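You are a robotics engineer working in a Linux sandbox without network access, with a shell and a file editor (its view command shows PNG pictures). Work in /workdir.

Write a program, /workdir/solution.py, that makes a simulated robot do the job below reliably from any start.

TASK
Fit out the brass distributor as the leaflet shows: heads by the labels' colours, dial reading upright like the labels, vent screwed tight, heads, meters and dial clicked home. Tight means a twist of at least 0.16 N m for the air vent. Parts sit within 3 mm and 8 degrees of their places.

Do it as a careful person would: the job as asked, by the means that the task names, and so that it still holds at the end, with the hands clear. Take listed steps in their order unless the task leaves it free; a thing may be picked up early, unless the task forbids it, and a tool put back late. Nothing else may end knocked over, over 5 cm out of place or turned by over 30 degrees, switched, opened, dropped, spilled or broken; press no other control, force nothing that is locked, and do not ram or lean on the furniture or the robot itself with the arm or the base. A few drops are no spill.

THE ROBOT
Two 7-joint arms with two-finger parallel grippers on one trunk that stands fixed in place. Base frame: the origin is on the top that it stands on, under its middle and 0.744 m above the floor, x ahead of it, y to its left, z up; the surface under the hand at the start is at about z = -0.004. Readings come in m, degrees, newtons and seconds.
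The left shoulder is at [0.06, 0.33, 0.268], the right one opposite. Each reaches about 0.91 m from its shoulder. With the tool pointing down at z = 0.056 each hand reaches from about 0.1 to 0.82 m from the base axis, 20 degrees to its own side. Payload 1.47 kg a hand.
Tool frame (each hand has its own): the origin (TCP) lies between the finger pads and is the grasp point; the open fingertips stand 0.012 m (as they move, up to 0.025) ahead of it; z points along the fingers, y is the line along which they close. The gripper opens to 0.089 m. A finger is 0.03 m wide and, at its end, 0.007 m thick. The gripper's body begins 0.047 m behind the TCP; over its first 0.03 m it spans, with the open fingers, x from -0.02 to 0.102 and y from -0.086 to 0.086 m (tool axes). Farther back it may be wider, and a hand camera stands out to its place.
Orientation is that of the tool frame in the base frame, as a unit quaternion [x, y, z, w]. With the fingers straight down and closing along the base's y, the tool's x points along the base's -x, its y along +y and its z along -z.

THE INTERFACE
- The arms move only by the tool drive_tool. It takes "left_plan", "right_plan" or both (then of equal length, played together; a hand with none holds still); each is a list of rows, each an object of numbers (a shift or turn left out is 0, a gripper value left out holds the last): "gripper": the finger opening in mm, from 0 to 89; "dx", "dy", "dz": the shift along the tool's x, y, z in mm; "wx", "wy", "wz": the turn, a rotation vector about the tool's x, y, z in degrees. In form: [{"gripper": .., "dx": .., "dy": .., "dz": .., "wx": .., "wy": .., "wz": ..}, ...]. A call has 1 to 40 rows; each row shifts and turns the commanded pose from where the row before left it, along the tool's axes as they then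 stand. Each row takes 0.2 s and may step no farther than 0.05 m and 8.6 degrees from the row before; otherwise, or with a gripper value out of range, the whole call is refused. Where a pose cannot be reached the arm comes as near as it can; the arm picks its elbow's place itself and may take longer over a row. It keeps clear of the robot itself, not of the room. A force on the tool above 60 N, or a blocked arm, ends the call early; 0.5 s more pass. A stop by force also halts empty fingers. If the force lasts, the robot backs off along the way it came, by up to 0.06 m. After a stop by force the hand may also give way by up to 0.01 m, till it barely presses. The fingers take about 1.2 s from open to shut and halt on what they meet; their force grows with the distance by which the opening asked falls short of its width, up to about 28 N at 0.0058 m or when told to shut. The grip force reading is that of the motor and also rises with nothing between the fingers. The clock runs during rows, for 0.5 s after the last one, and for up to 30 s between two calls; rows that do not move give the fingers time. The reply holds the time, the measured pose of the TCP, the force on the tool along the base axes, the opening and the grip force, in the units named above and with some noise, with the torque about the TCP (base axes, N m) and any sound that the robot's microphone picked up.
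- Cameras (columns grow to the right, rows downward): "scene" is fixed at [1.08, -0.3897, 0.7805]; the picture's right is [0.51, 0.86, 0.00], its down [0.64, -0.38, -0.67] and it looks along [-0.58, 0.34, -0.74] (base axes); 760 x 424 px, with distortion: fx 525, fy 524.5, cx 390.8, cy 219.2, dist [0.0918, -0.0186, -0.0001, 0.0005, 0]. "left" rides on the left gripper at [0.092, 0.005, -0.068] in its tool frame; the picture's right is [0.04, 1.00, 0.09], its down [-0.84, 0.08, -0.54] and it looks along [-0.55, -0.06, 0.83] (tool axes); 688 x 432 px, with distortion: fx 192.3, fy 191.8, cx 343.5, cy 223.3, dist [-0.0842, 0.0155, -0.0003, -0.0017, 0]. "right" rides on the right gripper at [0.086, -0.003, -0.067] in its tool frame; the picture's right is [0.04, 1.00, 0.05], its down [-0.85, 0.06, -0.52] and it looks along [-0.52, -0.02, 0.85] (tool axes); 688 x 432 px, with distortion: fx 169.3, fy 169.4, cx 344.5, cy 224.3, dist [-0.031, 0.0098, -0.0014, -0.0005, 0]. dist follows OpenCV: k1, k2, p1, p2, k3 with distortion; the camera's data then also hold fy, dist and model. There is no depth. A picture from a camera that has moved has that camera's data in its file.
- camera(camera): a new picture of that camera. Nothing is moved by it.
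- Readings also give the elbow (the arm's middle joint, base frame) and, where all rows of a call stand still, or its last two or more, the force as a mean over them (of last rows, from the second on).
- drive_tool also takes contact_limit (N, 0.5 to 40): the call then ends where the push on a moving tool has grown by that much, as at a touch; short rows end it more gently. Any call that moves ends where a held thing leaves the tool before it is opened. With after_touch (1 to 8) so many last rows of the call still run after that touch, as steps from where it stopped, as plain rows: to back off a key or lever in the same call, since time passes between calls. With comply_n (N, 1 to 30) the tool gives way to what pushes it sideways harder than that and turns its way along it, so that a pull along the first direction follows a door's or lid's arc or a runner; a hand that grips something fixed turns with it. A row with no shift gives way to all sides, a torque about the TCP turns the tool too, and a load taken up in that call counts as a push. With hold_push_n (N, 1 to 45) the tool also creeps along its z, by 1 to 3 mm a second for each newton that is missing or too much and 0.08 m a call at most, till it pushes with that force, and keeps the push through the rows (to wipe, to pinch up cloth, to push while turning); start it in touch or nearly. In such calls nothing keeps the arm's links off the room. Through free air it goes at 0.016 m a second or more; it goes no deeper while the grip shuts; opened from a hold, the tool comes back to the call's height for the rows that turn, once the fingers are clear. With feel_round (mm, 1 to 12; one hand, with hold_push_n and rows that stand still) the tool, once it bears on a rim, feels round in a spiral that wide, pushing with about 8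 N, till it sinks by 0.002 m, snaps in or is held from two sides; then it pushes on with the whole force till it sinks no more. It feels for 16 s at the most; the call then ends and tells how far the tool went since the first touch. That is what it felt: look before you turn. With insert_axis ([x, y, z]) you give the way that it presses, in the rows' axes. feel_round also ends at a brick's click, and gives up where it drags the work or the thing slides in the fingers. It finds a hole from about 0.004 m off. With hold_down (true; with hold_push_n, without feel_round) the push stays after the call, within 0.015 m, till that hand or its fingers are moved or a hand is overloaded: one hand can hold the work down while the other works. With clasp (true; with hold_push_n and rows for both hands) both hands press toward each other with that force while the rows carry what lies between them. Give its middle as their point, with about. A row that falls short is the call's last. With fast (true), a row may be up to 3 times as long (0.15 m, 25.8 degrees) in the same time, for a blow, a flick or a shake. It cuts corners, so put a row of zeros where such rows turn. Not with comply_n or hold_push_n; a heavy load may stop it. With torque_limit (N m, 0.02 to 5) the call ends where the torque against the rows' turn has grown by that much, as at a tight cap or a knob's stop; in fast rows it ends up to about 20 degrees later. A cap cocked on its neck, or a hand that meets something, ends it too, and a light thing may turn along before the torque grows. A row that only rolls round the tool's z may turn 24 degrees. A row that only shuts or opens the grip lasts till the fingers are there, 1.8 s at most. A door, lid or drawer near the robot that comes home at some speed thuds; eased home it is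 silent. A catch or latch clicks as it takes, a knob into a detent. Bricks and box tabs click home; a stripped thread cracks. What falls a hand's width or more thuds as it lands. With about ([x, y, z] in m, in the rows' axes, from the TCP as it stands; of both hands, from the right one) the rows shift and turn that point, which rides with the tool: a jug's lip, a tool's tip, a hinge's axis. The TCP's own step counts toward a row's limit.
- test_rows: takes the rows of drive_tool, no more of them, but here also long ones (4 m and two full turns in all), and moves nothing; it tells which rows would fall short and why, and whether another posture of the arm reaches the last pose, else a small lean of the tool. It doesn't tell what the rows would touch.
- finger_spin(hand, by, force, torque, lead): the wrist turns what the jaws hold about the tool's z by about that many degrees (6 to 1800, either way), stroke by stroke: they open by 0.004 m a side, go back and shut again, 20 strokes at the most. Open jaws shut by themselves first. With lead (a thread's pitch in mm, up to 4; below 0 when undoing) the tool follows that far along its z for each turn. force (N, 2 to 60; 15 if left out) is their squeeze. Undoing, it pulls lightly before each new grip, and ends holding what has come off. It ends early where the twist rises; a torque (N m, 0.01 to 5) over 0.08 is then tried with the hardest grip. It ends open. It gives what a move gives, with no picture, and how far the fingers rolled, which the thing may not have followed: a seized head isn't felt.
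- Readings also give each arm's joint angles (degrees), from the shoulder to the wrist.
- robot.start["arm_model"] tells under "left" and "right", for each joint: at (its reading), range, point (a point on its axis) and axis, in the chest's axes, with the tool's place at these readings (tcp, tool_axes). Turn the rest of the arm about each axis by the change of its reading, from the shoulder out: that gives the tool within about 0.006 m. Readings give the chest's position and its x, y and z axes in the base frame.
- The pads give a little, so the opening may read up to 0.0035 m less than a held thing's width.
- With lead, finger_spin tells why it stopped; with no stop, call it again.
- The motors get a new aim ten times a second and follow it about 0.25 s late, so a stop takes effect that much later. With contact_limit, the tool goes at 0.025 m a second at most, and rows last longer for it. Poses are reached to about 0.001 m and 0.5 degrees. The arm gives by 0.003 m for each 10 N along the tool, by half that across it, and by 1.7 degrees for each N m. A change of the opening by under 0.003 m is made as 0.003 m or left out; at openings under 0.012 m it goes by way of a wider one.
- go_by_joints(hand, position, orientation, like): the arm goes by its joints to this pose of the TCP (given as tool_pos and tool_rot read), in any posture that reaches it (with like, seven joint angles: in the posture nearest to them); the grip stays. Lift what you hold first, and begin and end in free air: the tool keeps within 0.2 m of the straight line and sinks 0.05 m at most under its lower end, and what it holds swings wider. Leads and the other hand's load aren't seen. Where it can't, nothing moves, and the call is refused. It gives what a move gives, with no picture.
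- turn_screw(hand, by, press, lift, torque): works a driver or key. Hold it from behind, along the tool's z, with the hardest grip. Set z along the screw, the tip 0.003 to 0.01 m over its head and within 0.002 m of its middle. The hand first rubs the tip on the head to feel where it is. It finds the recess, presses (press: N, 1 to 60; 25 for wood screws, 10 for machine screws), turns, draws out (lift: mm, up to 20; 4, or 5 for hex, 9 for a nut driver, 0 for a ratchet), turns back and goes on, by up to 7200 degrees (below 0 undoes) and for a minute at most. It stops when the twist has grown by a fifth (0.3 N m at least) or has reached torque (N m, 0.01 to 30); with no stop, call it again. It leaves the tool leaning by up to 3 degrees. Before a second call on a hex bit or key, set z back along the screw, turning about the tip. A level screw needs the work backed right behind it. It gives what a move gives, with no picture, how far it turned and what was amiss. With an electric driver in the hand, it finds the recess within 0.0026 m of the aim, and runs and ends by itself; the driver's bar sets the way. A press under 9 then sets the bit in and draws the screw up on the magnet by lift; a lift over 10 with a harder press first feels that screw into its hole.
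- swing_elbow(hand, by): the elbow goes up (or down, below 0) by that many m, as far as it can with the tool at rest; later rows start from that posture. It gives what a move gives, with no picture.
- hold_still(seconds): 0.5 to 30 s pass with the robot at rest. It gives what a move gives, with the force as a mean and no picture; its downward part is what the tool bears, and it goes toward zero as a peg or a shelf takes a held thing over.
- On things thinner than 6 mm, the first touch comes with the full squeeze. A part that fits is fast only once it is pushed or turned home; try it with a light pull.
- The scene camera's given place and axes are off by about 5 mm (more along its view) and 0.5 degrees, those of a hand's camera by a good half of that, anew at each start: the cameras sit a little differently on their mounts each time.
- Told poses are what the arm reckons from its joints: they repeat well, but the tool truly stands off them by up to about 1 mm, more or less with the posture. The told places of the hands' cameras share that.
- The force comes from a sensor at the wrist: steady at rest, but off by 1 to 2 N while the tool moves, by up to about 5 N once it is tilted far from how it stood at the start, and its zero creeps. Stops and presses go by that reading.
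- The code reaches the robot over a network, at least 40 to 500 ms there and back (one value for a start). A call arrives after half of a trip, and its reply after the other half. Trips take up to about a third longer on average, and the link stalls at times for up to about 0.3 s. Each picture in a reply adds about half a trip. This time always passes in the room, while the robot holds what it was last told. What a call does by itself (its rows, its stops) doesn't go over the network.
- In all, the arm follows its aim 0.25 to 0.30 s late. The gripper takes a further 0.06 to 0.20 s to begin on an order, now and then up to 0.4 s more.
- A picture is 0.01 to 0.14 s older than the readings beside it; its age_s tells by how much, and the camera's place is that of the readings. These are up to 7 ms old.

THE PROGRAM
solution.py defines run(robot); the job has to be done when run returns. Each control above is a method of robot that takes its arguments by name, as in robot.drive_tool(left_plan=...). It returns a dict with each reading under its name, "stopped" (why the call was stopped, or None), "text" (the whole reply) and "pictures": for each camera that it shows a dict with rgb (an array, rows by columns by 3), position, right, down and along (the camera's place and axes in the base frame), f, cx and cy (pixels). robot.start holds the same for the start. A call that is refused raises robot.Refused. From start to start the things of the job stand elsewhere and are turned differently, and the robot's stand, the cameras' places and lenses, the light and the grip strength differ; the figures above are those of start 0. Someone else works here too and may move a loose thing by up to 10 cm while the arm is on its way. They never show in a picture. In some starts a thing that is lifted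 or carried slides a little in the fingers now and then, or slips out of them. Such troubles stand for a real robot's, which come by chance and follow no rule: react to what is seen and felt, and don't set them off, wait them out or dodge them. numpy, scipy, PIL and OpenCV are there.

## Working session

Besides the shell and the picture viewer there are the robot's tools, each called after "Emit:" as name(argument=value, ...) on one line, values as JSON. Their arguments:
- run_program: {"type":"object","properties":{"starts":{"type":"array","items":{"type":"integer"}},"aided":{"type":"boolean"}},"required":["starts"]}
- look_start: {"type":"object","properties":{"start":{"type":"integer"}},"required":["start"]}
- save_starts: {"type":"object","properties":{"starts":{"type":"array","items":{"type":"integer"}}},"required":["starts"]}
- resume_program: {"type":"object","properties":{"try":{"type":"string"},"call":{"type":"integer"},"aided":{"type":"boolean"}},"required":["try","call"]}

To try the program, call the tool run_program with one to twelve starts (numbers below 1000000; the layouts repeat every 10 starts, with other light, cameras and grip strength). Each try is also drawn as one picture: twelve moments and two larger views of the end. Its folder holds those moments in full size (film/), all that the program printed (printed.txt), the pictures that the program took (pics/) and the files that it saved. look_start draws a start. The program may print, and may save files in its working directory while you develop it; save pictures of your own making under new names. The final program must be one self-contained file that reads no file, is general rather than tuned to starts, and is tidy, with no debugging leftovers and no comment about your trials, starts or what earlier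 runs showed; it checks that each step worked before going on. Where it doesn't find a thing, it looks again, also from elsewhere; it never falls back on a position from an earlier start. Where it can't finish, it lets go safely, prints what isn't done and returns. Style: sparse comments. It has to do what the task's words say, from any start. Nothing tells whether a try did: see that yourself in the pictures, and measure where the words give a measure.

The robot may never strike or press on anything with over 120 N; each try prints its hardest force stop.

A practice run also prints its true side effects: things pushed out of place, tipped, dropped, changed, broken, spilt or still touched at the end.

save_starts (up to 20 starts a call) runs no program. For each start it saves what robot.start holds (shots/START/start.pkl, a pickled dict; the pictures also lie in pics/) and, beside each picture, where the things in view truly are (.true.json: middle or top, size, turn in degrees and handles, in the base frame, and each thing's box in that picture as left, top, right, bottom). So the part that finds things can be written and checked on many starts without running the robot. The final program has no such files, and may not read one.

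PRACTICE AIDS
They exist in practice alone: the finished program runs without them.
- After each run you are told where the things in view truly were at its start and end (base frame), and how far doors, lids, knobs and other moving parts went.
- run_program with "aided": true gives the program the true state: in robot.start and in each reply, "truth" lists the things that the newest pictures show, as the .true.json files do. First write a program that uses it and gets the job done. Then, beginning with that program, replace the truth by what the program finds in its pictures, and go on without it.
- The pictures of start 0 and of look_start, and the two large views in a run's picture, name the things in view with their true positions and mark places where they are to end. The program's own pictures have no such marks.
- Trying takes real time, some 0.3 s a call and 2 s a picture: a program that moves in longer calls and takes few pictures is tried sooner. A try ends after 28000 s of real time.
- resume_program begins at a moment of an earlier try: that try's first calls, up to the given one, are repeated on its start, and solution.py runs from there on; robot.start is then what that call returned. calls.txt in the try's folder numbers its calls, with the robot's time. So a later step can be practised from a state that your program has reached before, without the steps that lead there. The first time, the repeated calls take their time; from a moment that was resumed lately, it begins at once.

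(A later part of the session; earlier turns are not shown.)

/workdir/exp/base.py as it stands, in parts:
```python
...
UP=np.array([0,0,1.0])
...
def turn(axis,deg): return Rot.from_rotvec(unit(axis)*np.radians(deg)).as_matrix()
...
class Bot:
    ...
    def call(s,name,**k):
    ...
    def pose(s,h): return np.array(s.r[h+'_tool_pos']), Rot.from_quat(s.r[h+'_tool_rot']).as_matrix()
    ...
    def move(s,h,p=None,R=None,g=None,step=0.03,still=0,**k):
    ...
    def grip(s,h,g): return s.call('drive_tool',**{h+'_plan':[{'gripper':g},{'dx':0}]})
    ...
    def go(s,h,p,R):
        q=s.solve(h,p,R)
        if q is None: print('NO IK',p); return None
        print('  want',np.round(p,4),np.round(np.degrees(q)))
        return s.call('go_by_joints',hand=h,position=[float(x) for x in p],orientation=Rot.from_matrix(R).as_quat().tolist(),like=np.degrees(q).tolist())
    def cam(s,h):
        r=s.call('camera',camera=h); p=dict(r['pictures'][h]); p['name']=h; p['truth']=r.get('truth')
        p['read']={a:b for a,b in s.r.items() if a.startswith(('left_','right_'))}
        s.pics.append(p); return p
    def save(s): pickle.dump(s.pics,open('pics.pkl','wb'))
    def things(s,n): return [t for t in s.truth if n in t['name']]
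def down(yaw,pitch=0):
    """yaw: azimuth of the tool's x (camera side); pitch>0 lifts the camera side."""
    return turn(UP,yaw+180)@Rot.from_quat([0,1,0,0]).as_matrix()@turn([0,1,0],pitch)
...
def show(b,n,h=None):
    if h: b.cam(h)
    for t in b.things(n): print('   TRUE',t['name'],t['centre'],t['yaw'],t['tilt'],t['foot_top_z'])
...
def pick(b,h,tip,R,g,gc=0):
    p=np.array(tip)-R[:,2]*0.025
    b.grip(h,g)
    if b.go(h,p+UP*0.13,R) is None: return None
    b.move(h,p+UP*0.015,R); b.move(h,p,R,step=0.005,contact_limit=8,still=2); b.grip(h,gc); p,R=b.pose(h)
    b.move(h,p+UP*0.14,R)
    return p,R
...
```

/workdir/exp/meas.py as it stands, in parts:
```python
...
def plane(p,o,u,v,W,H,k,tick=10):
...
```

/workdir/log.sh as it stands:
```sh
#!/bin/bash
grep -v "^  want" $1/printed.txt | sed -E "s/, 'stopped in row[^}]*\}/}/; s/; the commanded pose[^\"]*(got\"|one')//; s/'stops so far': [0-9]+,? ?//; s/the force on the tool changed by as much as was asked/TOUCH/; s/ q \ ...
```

```bash
cd /workdir; cat > exp/m2.py <<'EOF'
import sys; sys.path.insert(0,'exp')
from meas import *
P=pickle.load(open('/workdir/runs/004_start0/pics.pkl','rb'))
im=[]
for i in (0,1,2,4):
    p=P[i]; o=np.array(p['read']['left_tool_pos']); R=Rot.from_quat(p['read']['left_tool_rot']).as_matrix()
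    print(R.T@(p['position']-o))
    if i<4: im.append(plane(p,o+R[:,0]*0.012-R[:,2]*0.06,R[:,1],-R[:,2],100,100,4,20))
    else: im.append(plane(p,o+R[:,0]*0.04-R[:,2]*0.06,R[:,0],-R[:,2],100,100,4,20))
cv2.imwrite('v/a.png',np.vstack([np.hstack(im[:2]),np.hstack(im[2:])]))
EOF
python3 exp/m2.py
cat > exp/e3.py <<'EOF'
def run(robot):
    b=Bot(robot)
    def sock(x,y,z):
        b.cam('scene'); d=b.things('brass')[0]; s=d['size'][0]/0.273
        return np.array(d['centre'])+turn(UP,d['yaw'])@np.array([x,y,z-31.8])/1000*s
    def vertical(h,t,s,name,F,grab,g,yaw=0,dyaw=0):
        c=np.array(t['centre']); L=t['size'][2]
        R=down(yaw); p,R=pick(b,h,c+UP*(L/2-grab),R,g); fl=R.T@(c-UP*L/2-p); R=down(yaw+dyaw)
        s=sock(*s); print('SOCK',name,s)
        b.go(h,s+UP*0.08-R@fl,R); b.move(h,s+UP*0.024-R@fl,R,still=2); show(b,name,h)
        b.move(h,s-UP*0.022-R@fl,R,step=0.003,contact_limit=3); print('depth',(s-b.pose(h)[0]-R@fl))
        b.call('drive_tool',**{h+'_plan':[{'dx':0}]*3},hold_push_n=6,feel_round=3); print('depth',(s-b.pose(h)[0]-R@fl)); show(b,name,h)
        return s,L
    def push(h,top,F,name):
        b.grip(h,0); R=down(0)
        b.go(h,top+UP*0.07,R); b.move(h,top+UP*0.03,R,still=2)
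        b.move(h,top+UP*0.0,R,step=0.002,contact_limit=3)
        for f in F: b.call('drive_tool',**{h+'_plan':[{'dx':0}]*4},hold_push_n=f,comply_n=2)
        print(b.pose(h)[1][:,2])
        b.move(h,b.pose(h)[0]+UP*0.07); show(b,name,h)
    def letgo(h,g,name):
        b.grip(h,g); b.move(h,b.pose(h)[0]+UP*0.08); show(b,name,h)
        t=max(b.things(name),key=lambda t:t['centre'][2]); return np.array(t['centre'])+UP*t['size'][2]/2
    up=lambda n:[t for t in robot.start['truth'] if n in t['name'] and t['tilt']==0]
    F=(6,10,15,20,28,36,44)
    b.go('right',[0.45,-0.45,0.25],down(0)); b.go('left',[0.55,0.4,0.3],down(0))
    if up('vent'):
        h='left'; s,L=vertical(h,up('vent')[0],(93.8,48.5,51),'vent',F,0.028,50)
        for i in range(2):
            b.call('finger_spin',hand=h,by=360,force=20,torque=0.2,lead=1.5); show(b,'vent',h); show(b,'brass')
        b.call('finger_spin',hand=h,by=1200,force=20,torque=0.22,lead=1.5); show(b,'vent',h); show(b,'brass')
        b.grip(h,0); b.call('hold_still',seconds=0.5)
        for i in range(4): b.call('drive_tool',left_plan=[{'wz':1}]*3+[{'dx':0}]*2,torque_limit=0.25); show(b,'vent',h); show(b,'brass')
        letgo(h,50,'vent')
    else:
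        h='right'; vertical(h,up('meter')[0],(28.5,48.5,57),'meter',F,0.028,34,90); push(h,letgo(h,32,'meter'),F,'meter')
        vertical(h,up('insert')[0],(28.5,-31.3,61.3),'insert',F,0.016,36); push(h,letgo(h,34,'insert'),F[:3],'insert')
        b.go('right',[0.45,-0.45,0.25],down(0))
        h='left'; vertical(h,up('blue')[0],(28.5,-31.3,61.3),'blue',F,0.025,56); push(h,letgo(h,54,'blue'),F,'blue')
        t=up('dial')[0]; vertical(h,t,(93.8,-31.3,63.5),'dial',F,0.016,60,20,-167-t['yaw']); push(h,letgo(h,56,'dial'),F,'dial')
    b.go('left',[0.55,0.4,0.3],down(0)); b.cam('scene')
    b.save()
EOF
cat exp/base.py exp/e3.py > solution.py
```

```text
[ 0.240568    0.001744   -0.03908207]
[ 0.24056757  0.00174414 -0.03898207]
[ 0.240568    0.001744   -0.03908207]
[-0.00164022  0.24032011 -0.0401876 ]
```

View /workdir/v/a.png

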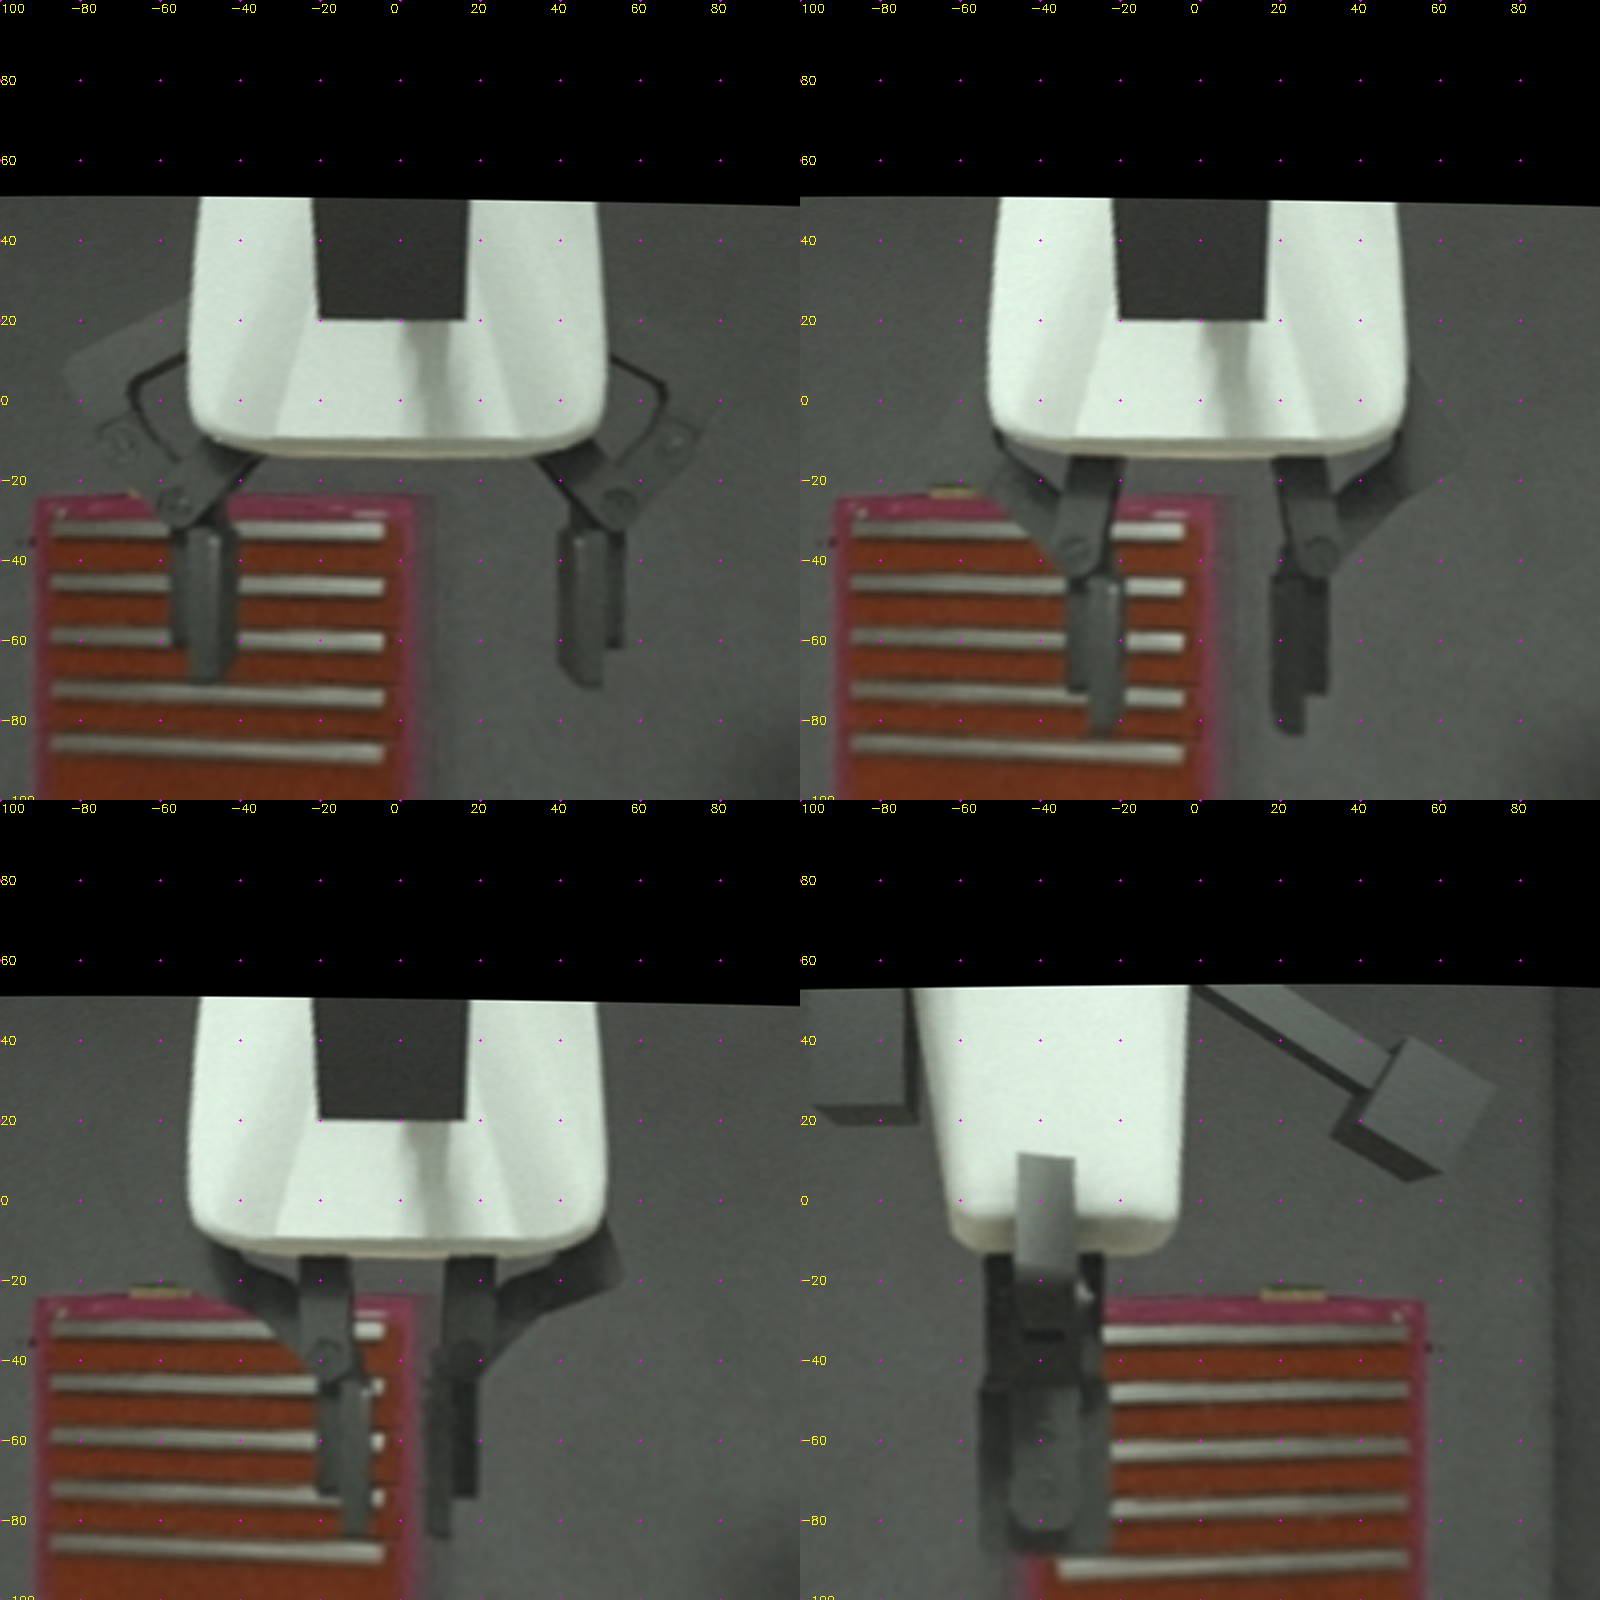

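Emit:
run_program(starts=[4,6], aided=true)

```text
start 4: the program ran to its end; ended at 156 s after 36 calls; force stops 0; side effects: none; picture: runs/005_start4/film.png
truly, at the start (base frame, m): brass distributor middle [0.497, 0.021, 0.041], turned 118.0 degrees; valve insert middle [0.337, -0.351, 0.026], turned 145.0 degrees; valve insert middle [0.369, -0.196, 0.026], turned -2.0 degrees; valve insert middle [0.373, -0.327, 0.026], turned -133.0 degrees; red valve head middle [0.659, 0.064, 0.026], turned -122.0 degrees; flow meter middle [0.288, -0.15, 0.018], turned -13.0 degrees; green valve head middle [0.709, 0.142, 0.026], turned -93.0 degrees; flow meter middle [0.268, -0.219, 0.018], turned -133.0 degrees; blue valve head middle [0.818, 0.114, 0.017], turned 81.0 degrees; flow meter middle [0.209, -0.224, 0.018], turned 13.0 degrees; air vent middle [0.567, 0.203, 0.034], turned 52.0 degrees; temperature dial middle [0.664, 0.295, 0.024], turned 138.0 degrees; distributor leaflet middle [0.254, 0.255, 0.131], turned 57.0 degrees; distributor parts board middle [0.479, -0.006, 0.014], turned 52.0 degrees
truly, at the end (base frame, m): brass distributor middle [0.497, 0.021, 0.041], turned 118.0 degrees; valve insert middle [0.337, -0.351, 0.026], turned 145.0 degrees; valve insert middle [0.369, -0.196, 0.026], turned -2.0 degrees; valve insert middle [0.373, -0.327, 0.026], turned -133.0 degrees; red valve head middle [0.659, 0.064, 0.026], turned -122.0 degrees; flow meter middle [0.288, -0.15, 0.018], turned -14.0 degrees; green valve head middle [0.709, 0.142, 0.026], turned -93.0 degrees; flow meter middle [0.268, -0.219, 0.018], turned -133.0 degrees; blue valve head middle [0.818, 0.114, 0.017], turned 81.0 degrees; flow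 meter middle [0.21, -0.224, 0.018], turned -15.0 degrees; air vent middle [0.405, 0.085, 0.08], turned -144.0 degrees; temperature dial middle [0.664, 0.295, 0.024], turned 138.0 degrees; distributor leaflet middle [0.254, 0.255, 0.131], turned 57.0 degrees
the amount asked; the commanded pose is now the measured one', 'stopped in row 3 (left hand)': 'the torque grew by the amount asked; the commanded pose is now the measured one'} rt 1.5
   TRUE air vent [0.405, 0.085, 0.08] -144.0 0 [0.053, 0.107]
   TRUE brass distributor [0.497, 0.021, 0.041] 118.0 0 [0.007, 0.075]
drive_tool {'torque_limit': 0.25} 147.1 left [0.4045, 0.0853, 0.1035] F [-0.2, -0.2, 0.6] T [0.05, 0.0, 0.05] gap 0.0317 28.0 q [ 20   2  16 137  -1  40   6] {'stopped': 'stopped in row 2 (left hand): the torque grew by the amount asked; the commanded pose is now the measured one', 'stopped in row 2 (left hand)': 'the torque grew by the amount asked; the commanded pose is now the measured one'} rt 1.5
   TRUE air vent [0.405, 0.085, 0.08] -144.0 0 [0.053, 0.107]
   TRUE brass distributor [0.497, 0.021, 0.041] 118.0 0 [0.007, 0.075]
drive_tool {'torque_limit': 0.25} 148.4 left [0.4045, 0.0853, 0.1035] F [0.0, -0.2, 0.2] T [0.04, -0.01, 0.05] gap 0.0317 28.0 q [ 20   2  16 137  -1  40   6] {'stopped': 'stopped in row 2 (left hand): the torque grew by the amount asked; the commanded pose is now the measured one', 'stopped in row 2 (left hand)': 'the torque grew by the amount asked; the commanded pose is now the measured one'} rt 1.8
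   TRUE air vent [0.405, 0.085, 0.08] -144.0 0 [0.053, 0.107]
   TRUE brass distributor [0.497, 0.021, 0.041] 118.0 0 [0.007, 0.075]
drive_tool {'torque_limit': 0.25} 149.7 left [0.4045, 0.0853, 0.1035] F [0.1, -0.3, 0.2] T [0.04, 0.02, 0.05] gap 0.0317 28.0 q [ 20   2  16 137  -1  40   6] {'stopped': 'stopped in row 2 (left hand): the torque grew by the amount asked; the commanded pose is now the measured one', 'stopped in row 2 (left hand)': 'the torque grew by the amount asked; the commanded pose is now the measured one'} rt 1.8
   TRUE air vent [0.405, 0.085, 0.08] -144.0 0 [0.053, 0.107]
   TRUE brass distributor [0.497, 0.021, 0.041] 118.0 0 [0.007, 0.075]
drive_tool {} 151.4 left [0.4045, 0.0853, 0.1034] F [-0.2, -0.2, 0.0] T [0.04, -0.02, 0.0] gap 0.0496 0.1 q [ 20   2  16 137  -1  40   6] {} rt 1.5
drive_tool {} 152.7 left [0.4043, 0.0858, 0.1838] F [0.0, 0.2, -0.4] T [-0.02, 0.01, -0.01] gap 0.0496 0.1 q [ 20  -7  16 132   2  54   4] {} rt 0.6
   TRUE air vent [0.405, 0.085, 0.08] -144.0 0 [0.053, 0.107]
  want [0.55 0.4  0.3 ] [ -8.   3.  -0. 102.   0.  75.  -8.]
go_by_joints {} 155.2 left [0.55, 0.3988, 0.3005] F [0.0, 0.3, 0.0] T [-0.04, 0.0, -0.01] gap 0.0496 0.1 q [ -2   3  -6 101   0  76  -8] {} rt 1.3

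start 6: the program ran to its end; ended at 201 s after 117 calls; force stops 0; side effects: none; picture: runs/005_start6/film.png
truly, at the start (base frame, m): brass distributor middle [0.487, 0.04, 0.032], turned -167.0 degrees; valve insert middle [0.597, -0.312, 0.002], turned -28.0 degrees; valve insert middle [0.591, -0.226, 0.019], turned -100.0 degrees; valve insert middle [0.633, -0.206, 0.019], turned 90.0 degrees; red valve head middle [0.523, 0.2, 0.019], turned 66.0 degrees; flow meter middle [0.466, -0.101, 0.032], turned 89.0 degrees; green valve head middle [0.543, 0.295, 0.019], turned -35.0 degrees; flow meter middle [0.455, -0.134, 0.011], turned -28.0 degrees; blue valve head middle [0.586, 0.418, 0.024], turned 89.0 degrees; flow meter middle [0.429, -0.204, 0.011], turned -75.0 degrees; air vent middle [0.425, 0.201, 0.016], turned -54.0 degrees; temperature dial middle [0.47, 0.288, 0.017], turned -128.0 degrees; distributor parts board middle [0.522, 0.087, 0.007], turned 89.0 degrees; distributor leaflet middle [0.184, -0.015, 0.125], turned 91.0 degrees
truly, at the end (base frame, m): brass distributor middle [0.461, 0.047, 0.031], turned -171.0 degrees; valve insert middle [0.597, -0.312, 0.002], turned -28.0 degrees; valve insert middle [0.633, -0.206, 0.019], turned 90.0 degrees; red valve head middle [0.524, 0.2, 0.019], turned 66.0 degrees; flow meter middle [0.44, -0.006, 0.073], turned 83.0 degrees; green valve head middle [0.543, 0.295, 0.019], turned -35.0 degrees; flow meter middle [0.455, -0.134, 0.011], turned -27.0 degrees; blue valve head middle [0.427, 0.073, 0.065], turned 87.0 degrees; flow meter middle [0.429, -0.204, 0.011], turned -75.0 degrees; air vent middle [0.426, 0.201, 0.016], turned -54.0 degrees; temperature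 dial middle [0.361, 0.062, 0.059], turned -168.0 degrees; distributor parts board middle [0.522, 0.087, 0.007], turned 89.0 degrees
nts {} 184.1 left [0.3687, 0.0553, 0.1445] F [-0.1, -0.2, 0.2] T [0.03, -0.02, 0.0] gap 0.0 21.1 q [ 35  -4   6 136   0  48  42] {} rt 0.8
drive_tool {} 185.6 left [0.3692, 0.0547, 0.106] F [-0.3, 0.5, 0.1] T [-0.07, -0.05, -0.01] gap 0.0 20.8 q [ 35   1   6 138   0  41  41] {} rt 1.0
drive_tool {'contact_limit': 3} 187.1 left [0.3692, 0.0547, 0.1012] F [-0.9, 0.3, 0.0] T [0.01, -0.08, 0.01] gap 0.0 21.2 q [ 35   1   7 139   0  40  41] {'stopped': "stopped in row 5 (left hand): the force on the tool changed by as much as was asked; the commanded pose now lies on the row's line, as far along as the tool got", 'stopped in row 5 (left hand)': "the force on the tool changed by as much as was asked; the commanded pose now lies on the row's line, as far along as the tool got"} rt 1.7
drive_tool {'hold_push_n': 6, 'comply_n': 2} 188.5 left [0.3693, 0.0543, 0.101] F [-1.6, 1.5, 5.1] T [0.02, -0.18, 0.01] gap 0.0 22.2 q [ 35   1   7 139   0  40  42] {} rt 2.7
drive_tool {'hold_push_n': 10, 'comply_n': 2} 189.9 left [0.3693, 0.0543, 0.1009] F [-0.2, 1.3, 7.8] T [0.0, -0.19, 0.0] gap 0.0 21.4 q [ 35   1   7 139   0  39  42] {} rt 3.0
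drive_tool {'hold_push_n': 15, 'comply_n': 2} 191.3 left [0.3691, 0.0542, 0.1007] F [-2.8, 2.1, 15.7] T [0.05, -0.22, -0.02] gap 0.0 21.6 q [ 35   1   7 140  -1  39  42] {} rt 2.6
drive_tool {'hold_push_n': 20, 'comply_n': 2} 192.7 left [0.3691, 0.0542, 0.1007] F [-1.8, 1.6, 18.7] T [0.09, -0.16, -0.03] gap 0.0 21.6 q [ 35   1   7 140  -1  39  42] {} rt 2.6
drive_tool {'hold_push_n': 28, 'comply_n': 2} 194.2 left [0.369, 0.0544, 0.1007] F [-1.3, -0.2, 24.5] T [0.0, -0.08, 0.01] gap 0.0 22.1 q [ 35   0   7 140   0  38  42] {} rt 3.0
drive_tool {'hold_push_n': 36, 'comply_n': 2} 195.6 left [0.3691, 0.0543, 0.1004] F [-0.2, 0.2, 32.5] T [0.04, -0.05, -0.02] gap 0.0 21.9 q [ 35   0   7 140   0  38  42] {} rt 2.7
drive_tool {'hold_push_n': 44, 'comply_n': 2} 197.0 left [0.369, 0.0544, 0.1003] F [-1.6, 0.9, 41.4] T [0.06, 0.05, 0.0] gap 0.0 22.3 q [ 35   0   7 140   0  38  42] {} rt 2.7
[ 0.02197754 -0.01801834 -0.99959608]
drive_tool {} 198.2 left [0.3604, 0.0615, 0.1454] F [0.0, 0.1, -0.5] T [0.0, -0.03, -0.02] gap 0.0 21.6 q [ 35  -6   7 138   1  48  41] {} rt 1.8
   TRUE temperature dial [0.361, 0.062, 0.059] -168.0 1 [0.043, 0.076]
  want [0.55 0.4  0.3 ] [ -7.   3.  -1. 101.   0.  75.  -8.]
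go_by_joints {} 200.9 left [0.5496, 0.3991, 0.2993] F [-0.6, -0.1, -0.4] T [0.02, -0.09, 0.0] gap 0.0 21.3 q [ -7   3  -1 102   0  76  -8] {} rt 1.9
```

```bash
cd /workdir; ./log.sh runs/005_start4 420 | sed -n '9,32p'; echo; ./log.sh runs/005_start6 260 | grep -E "SOCK|depth|hold_push|contact_limit': 3|sound|heard|TRUE.*0\.0[5-9].\] -?[0-9]" | sed -E "s/'hold_push_n'/P/; s/, 'comply_n': 2//; s/ gap [0-9.]+ [0-9.]+//; s/'stopped': .stopped in //" | head -75
```

```text
SOCK vent [0.40473178 0.08479056 0.0613956 ]
go_by_joints 19.8 [0.4045, 0.0854, 0.192] F [0.2, 0.4, -1.5] T [-0.06, 0.03, 0.0] gap 0.0317 28.2
dt 22.0 [0.4037, 0.0836, 0.135] F [0.2, 0.1, -1.4] T [-0.01, 0.03, 0.0] gap 0.0317 28.5
   TRUE air vent [0.404, 0.084, 0.112] 52.0 0 [0.085, 0.139]
dt {'contact_limit': 3} 25.1 [0.4033, 0.0853, 0.1102] F [1.2, -0.2, -2.2] T [0.02, 0.04, 0.02] gap 0.0314 28.0 {'stopped': "stopped in row 11 (left hand): TOUCH}
depth [ 0.00093238 -0.00050884  0.0014968 ]
dt {'hold_push_n': 6, 'feel_round': 3} 34.8 [0.4016, 0.0852, 0.1085] F [0.3, -0.6, 0.5] T [-0.04, -0.03, 0.03] gap 0.0314 27.9 {'stopped': 'stopped in row 3 (left hand): it sank and bears again, or is held from two sides, 'the left tool went since the first touch': [-0.0016, 0.0002, -0.0015]}
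depth [ 0.00263238 -0.00040884  0.0031968 ]
   TRUE air vent [0.403, 0.085, 0.085] 52.0 1 [0.057, 0.112]
finger_spin {'by': 360, 'force': 20, 'torque': 0.2, 'lead': 1.5} 54.6 [0.4055, 0.0852, 0.1081] F [0.1, 0.3, 0.1] T [-0.04, 0.02, 0.0] gap 0.0477 0.0 {'fingers rolled': 360.0, 'strokes': 3}
   TRUE air vent [0.405, 0.085, 0.085] 52.0 0 [0.058, 0.111]
   TRUE brass distributor [0.497, 0.021, 0.041] 118.0 0 [0.007, 0.075]
finger_spin {'by': 360, 'force': 20, 'torque': 0.2, 'lead': 1.5} 83.5 [0.4044, 0.0854, 0.1059] F [-0.4, -0.3, -0.2] T [0.05, -0.06, -0.01] gap 0.0477 0.1 {'fingers rolled': 360.0, 'strokes': 3}
   TRUE air vent [0.405, 0.085, 0.083] 52.0 0 [0.056, 0.11]
   TRUE brass distributor [0.497, 0.021, 0.041] 118.0 0 [0.007, 0.075]
finger_spin {'by': 1200, 'force': 20, 'torque': 0.22, 'lead': 1.5} 141.5 [0.4045, 0.0853, 0.1034] F [-0.3, -0.4, 0.2] T [0.06, -0.04, 0.0] gap 0.0467 0.1 {'stopped': 'the twist at the wrist rose to the torque asked for', 'fingers rolled': 553.0, 'strokes': 6}
   TRUE air vent [0.405, 0.085, 0.08] -144.0 0 [0.053, 0.107]
   TRUE brass distributor [0.497, 0.021, 0.041] 118.0 0 [0.007, 0.075]
dt 143.5 [0.4045, 0.0853, 0.1035] F [-0.3, -0.2, 0.2] T [0.03, -0.04, 0.0] gap 0.0317 27.6
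hold_still {'seconds': 0.5} 144.6 [0.45, -0.4503, 0.2499] F [0.1, 0.3, -0.3] T [-0.04, 0.02, 0.0] gap 0.089 0.0
dt {'torque_limit': 0.25} 145.8 [0.4045, 0.0853, 0.1035] F [-0.4, -0.3, 0.7] T [0.05, -0.03, 0.04] gap 0.0317 27.9 {'stopped': 'stopped in row 3 (left hand): the torque grew by the amount asked}
   TRUE air vent [0.405, 0.085, 0.08] -144.0 0 [0.053, 0.107]
   TRUE brass distributor [0.497, 0.021, 0.041] 118.0 0 [0.007, 0.075]
dt {'torque_limit': 0.25} 147.1 [0.4045, 0.0853, 0.1035] F [-0.2, -0.2, 0.6] T [0.05, 0.0, 0.05] gap 0.0317 28.0 {'stopped': 'stopped in row 2 (left hand): the torque grew by the amount asked}

SOCK meter [ 0.46995531 -0.01425781  0.05747692]
dt {'contact_limit': 3} 23.3 [0.4705, -0.0149, 0.1004] F [-0.4, -0.3, -0.8] T [-0.1, -0.24, 0.0] {row 15 (right hand): TOUCH, 'heard': 'snap'}
depth [-5.08998518e-05 -9.31420942e-05  1.26722058e-02]
dt {P: 6, 'feel_round': 3} 40.6 [0.4681, -0.0147, 0.1003] F [-3.1, -5.2, 8.9] T [-0.05, -0.15, 0.01] {'the right tool went since the first touch': [-0.0025, 0.0002, 0.0]}
depth [ 0.0023491  -0.00029314  0.01277221]
   TRUE flow meter [0.467, -0.014, 0.074] 87.0 1 [0.045, 0.103]
   TRUE flow meter [0.467, -0.014, 0.074] 87.0 1 [0.045, 0.103]
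dt {'contact_limit': 3} 51.2 [0.4672, -0.0145, 0.1271] F [-0.6, -0.5, 0.7] T [0.02, -0.05, 0.0] {row 6 (right hand): TOUCH}
dt {P: 6} 52.6 [0.4676, -0.0146, 0.1269] F [-0.9, -1.3, 5.0] T [0.0, -0.04, 0.0]
dt {P: 10} 54.0 [0.4676, -0.0146, 0.1269] F [-1.3, -0.8, 9.1] T [-0.01, -0.01, 0.01]
dt {P: 15} 55.4 [0.4677, -0.0145, 0.1269] F [-2.3, -2.3, 15.4] T [-0.04, 0.02, 0.01]
dt {P: 20} 56.9 [0.4678, -0.0142, 0.1268] F [-2.4, -1.6, 19.4] T [-0.05, 0.03, 0.01]
dt {P: 28} 58.3 [0.4676, -0.0142, 0.1267] F [-0.9, -0.7, 25.7] T [-0.04, -0.01, 0.0]
dt {P: 36} 59.7 [0.4676, -0.0141, 0.1267] F [-1.1, -0.5, 33.8] T [-0.04, 0.01, 0.0]
dt {P: 44} 61.1 [0.4676, -0.0141, 0.1267] F [-3.3, -2.2, 43.1] T [-0.07, 0.08, 0.0]
   TRUE flow meter [0.46, -0.019, 0.074] 87.0 1 [0.045, 0.103]
SOCK insert [0.44280695 0.05935137 0.06182418]
dt {'contact_limit': 3} 79.7 [0.4432, 0.0609, 0.1063] F [-0.3, 0.0, 0.6] T [0.0, -0.04, 0.0] {row 11 (right hand): TOUCH}
depth [-0.00018329 -0.00152722  0.00042513]
dt {P: 6, 'feel_round': 3} 83.8 [0.4425, 0.059, 0.0871] F [-0.4, -0.3, 0.5] T [0.02, -0.04, 0.01] {row 3 (right hand): it sank and bears again, or is held from two sides, 'the right tool went since the first t
depth [0.00051671 0.00037278 0.01962513]
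dt {'contact_limit': 3} 92.3 [0.4423, 0.0604, 0.1026] F [-0.2, 0.0, 0.7] T [0.0, -0.03, 0.01] {row 5 (right hand): TOUCH}
dt {P: 6} 93.7 [0.4424, 0.0605, 0.1023] F [-0.6, -1.3, 5.8] T [-0.01, -0.03, 0.0]
dt {P: 10} 95.1 [0.4426, 0.0604, 0.1023] F [-1.4, -1.4, 10.6] T [-0.02, -0.02, 0.0]
dt {P: 15} 96.5 [0.4426, 0.06, 0.1023] F [-0.9, -0.4, 12.2] T [0.01, -0.07, 0.0]
SOCK blue [0.44280695 0.05935137 0.06182418]
dt {'contact_limit': 3} 118.9 [0.4424, 0.0595, 0.0985] F [0.4, -0.5, -4.5] T [-0.12, -0.12, -0.01] {row 13 (left hand): TOUCH}
depth [ 0.00080695 -0.00027443  0.00902575]
dt {P: 6, 'feel_round': 3} 136.1 [0.4429, 0.0612, 0.0895] F [-4.7, 2.4, 8.6] T [0.05, 0.11, -0.18] {'the left tool went since the first touch': [0.0003, 0.0019, -0.0068]}
depth [ 0.00030695 -0.00197443  0.01802575]
   TRUE blue valve head [0.443, 0.061, 0.067] 90.0 1 [0.044, 0.091]
   TRUE blue valve head [0.443, 0.061, 0.067] 90.0 1 [0.044, 0.091]
dt {'contact_limit': 3} 145.0 [0.4435, 0.0607, 0.1161] F [-0.5, 0.3, 0.5] T [-0.01, -0.05, 0.0] {row 4 (left hand): TOUCH}
dt {P: 6} 146.4 [0.4434, 0.0605, 0.1159] F [-1.8, 0.1, 5.3] T [-0.02, 0.11, 0.02]
dt {P: 10} 147.8 [0.4433, 0.0602, 0.1152] F [-1.0, -0.4, 8.0] T [-0.02, 0.01, 0.03] {'heard': 'snap'}
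dt {P: 15} 149.3 [0.4434, 0.06, 0.1144] F [-2.9, 2.6, 15.5] T [0.05, 0.08, -0.03]
dt {P: 20} 150.7 [0.4429, 0.0604, 0.1142] F [-2.3, 1.3, 19.0] T [0.01, -0.01, 0.0]
dt {P: 28} 152.1 [0.4421, 0.0606, 0.1143] F [-1.3, 1.3, 25.7] T [-0.04, -0.16, 0.01]
dt {P: 36} 153.5 [0.4419, 0.0607, 0.1142] F [-0.2, 0.9, 32.6] T [0.0, -0.07, -0.01]
dt {P: 44} 154.9 [0.4419, 0.0607, 0.1142] F [-1.8, 1.1, 42.3] T [0.04, 0.08, 0.02]
   TRUE blue valve head [0.433, 0.069, 0.066] 89.0 1 [0.042, 0.089]
SOCK dial [0.36987359 0.055968   0.06404835]
dt {'contact_limit': 3} 174.1 [0.3695, 0.0557, 0.1018] F [-0.1, 0.3, -0.8] T [-0.04, -0.02, 0.0] {row 12 (left hand): TOUCH}
depth [0.00061168 0.00041877 0.00324946]
dt {P: 6, 'feel_round': 3} 178.2 [0.3689, 0.0552, 0.0842] F [0.4, -1.3, -2.7] T [-0.03, -0.22, -0.04] {row 3 (left hand): it sank and bears again, or is held from two sides, 'the left tool went since the first
depth [0.00121168 0.00091877 0.02084946]
   TRUE temperature dial [0.369, 0.055, 0.059] -167.0 1 [0.043, 0.076]
   TRUE temperature dial [0.369, 0.055, 0.059] -167.0 1 [0.043, 0.076]
dt {'contact_limit': 3} 187.1 [0.3692, 0.0547, 0.1012] F [-0.9, 0.3, 0.0] T [0.01, -0.08, 0.01] {row 5 (left hand): TOUCH}
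dt {P: 6} 188.5 [0.3693, 0.0543, 0.101] F [-1.6, 1.5, 5.1] T [0.02, -0.18, 0.01]
dt {P: 10} 189.9 [0.3693, 0.0543, 0.1009] F [-0.2, 1.3, 7.8] T [0.0, -0.19, 0.0]
dt {P: 15} 191.3 [0.3691, 0.0542, 0.1007] F [-2.8, 2.1, 15.7] T [0.05, -0.22, -0.02]
dt {P: 20} 192.7 [0.3691, 0.0542, 0.1007] F [-1.8, 1.6, 18.7] T [0.09, -0.16, -0.03]
dt {P: 28} 194.2 [0.369, 0.0544, 0.1007] F [-1.3, -0.2, 24.5] T [0.0, -0.08, 0.01]
dt {P: 36} 195.6 [0.3691, 0.0543, 0.1004] F [-0.2, 0.2, 32.5] T [0.04, -0.05, -0.02]
dt {P: 44} 197.0 [0.369, 0.0544, 0.1003] F [-1.6, 0.9, 41.4] T [0.06, 0.05, 0.0]
   TRUE temperature dial [0.361, 0.062, 0.059] -168.0 1 [0.043, 0.076]
```

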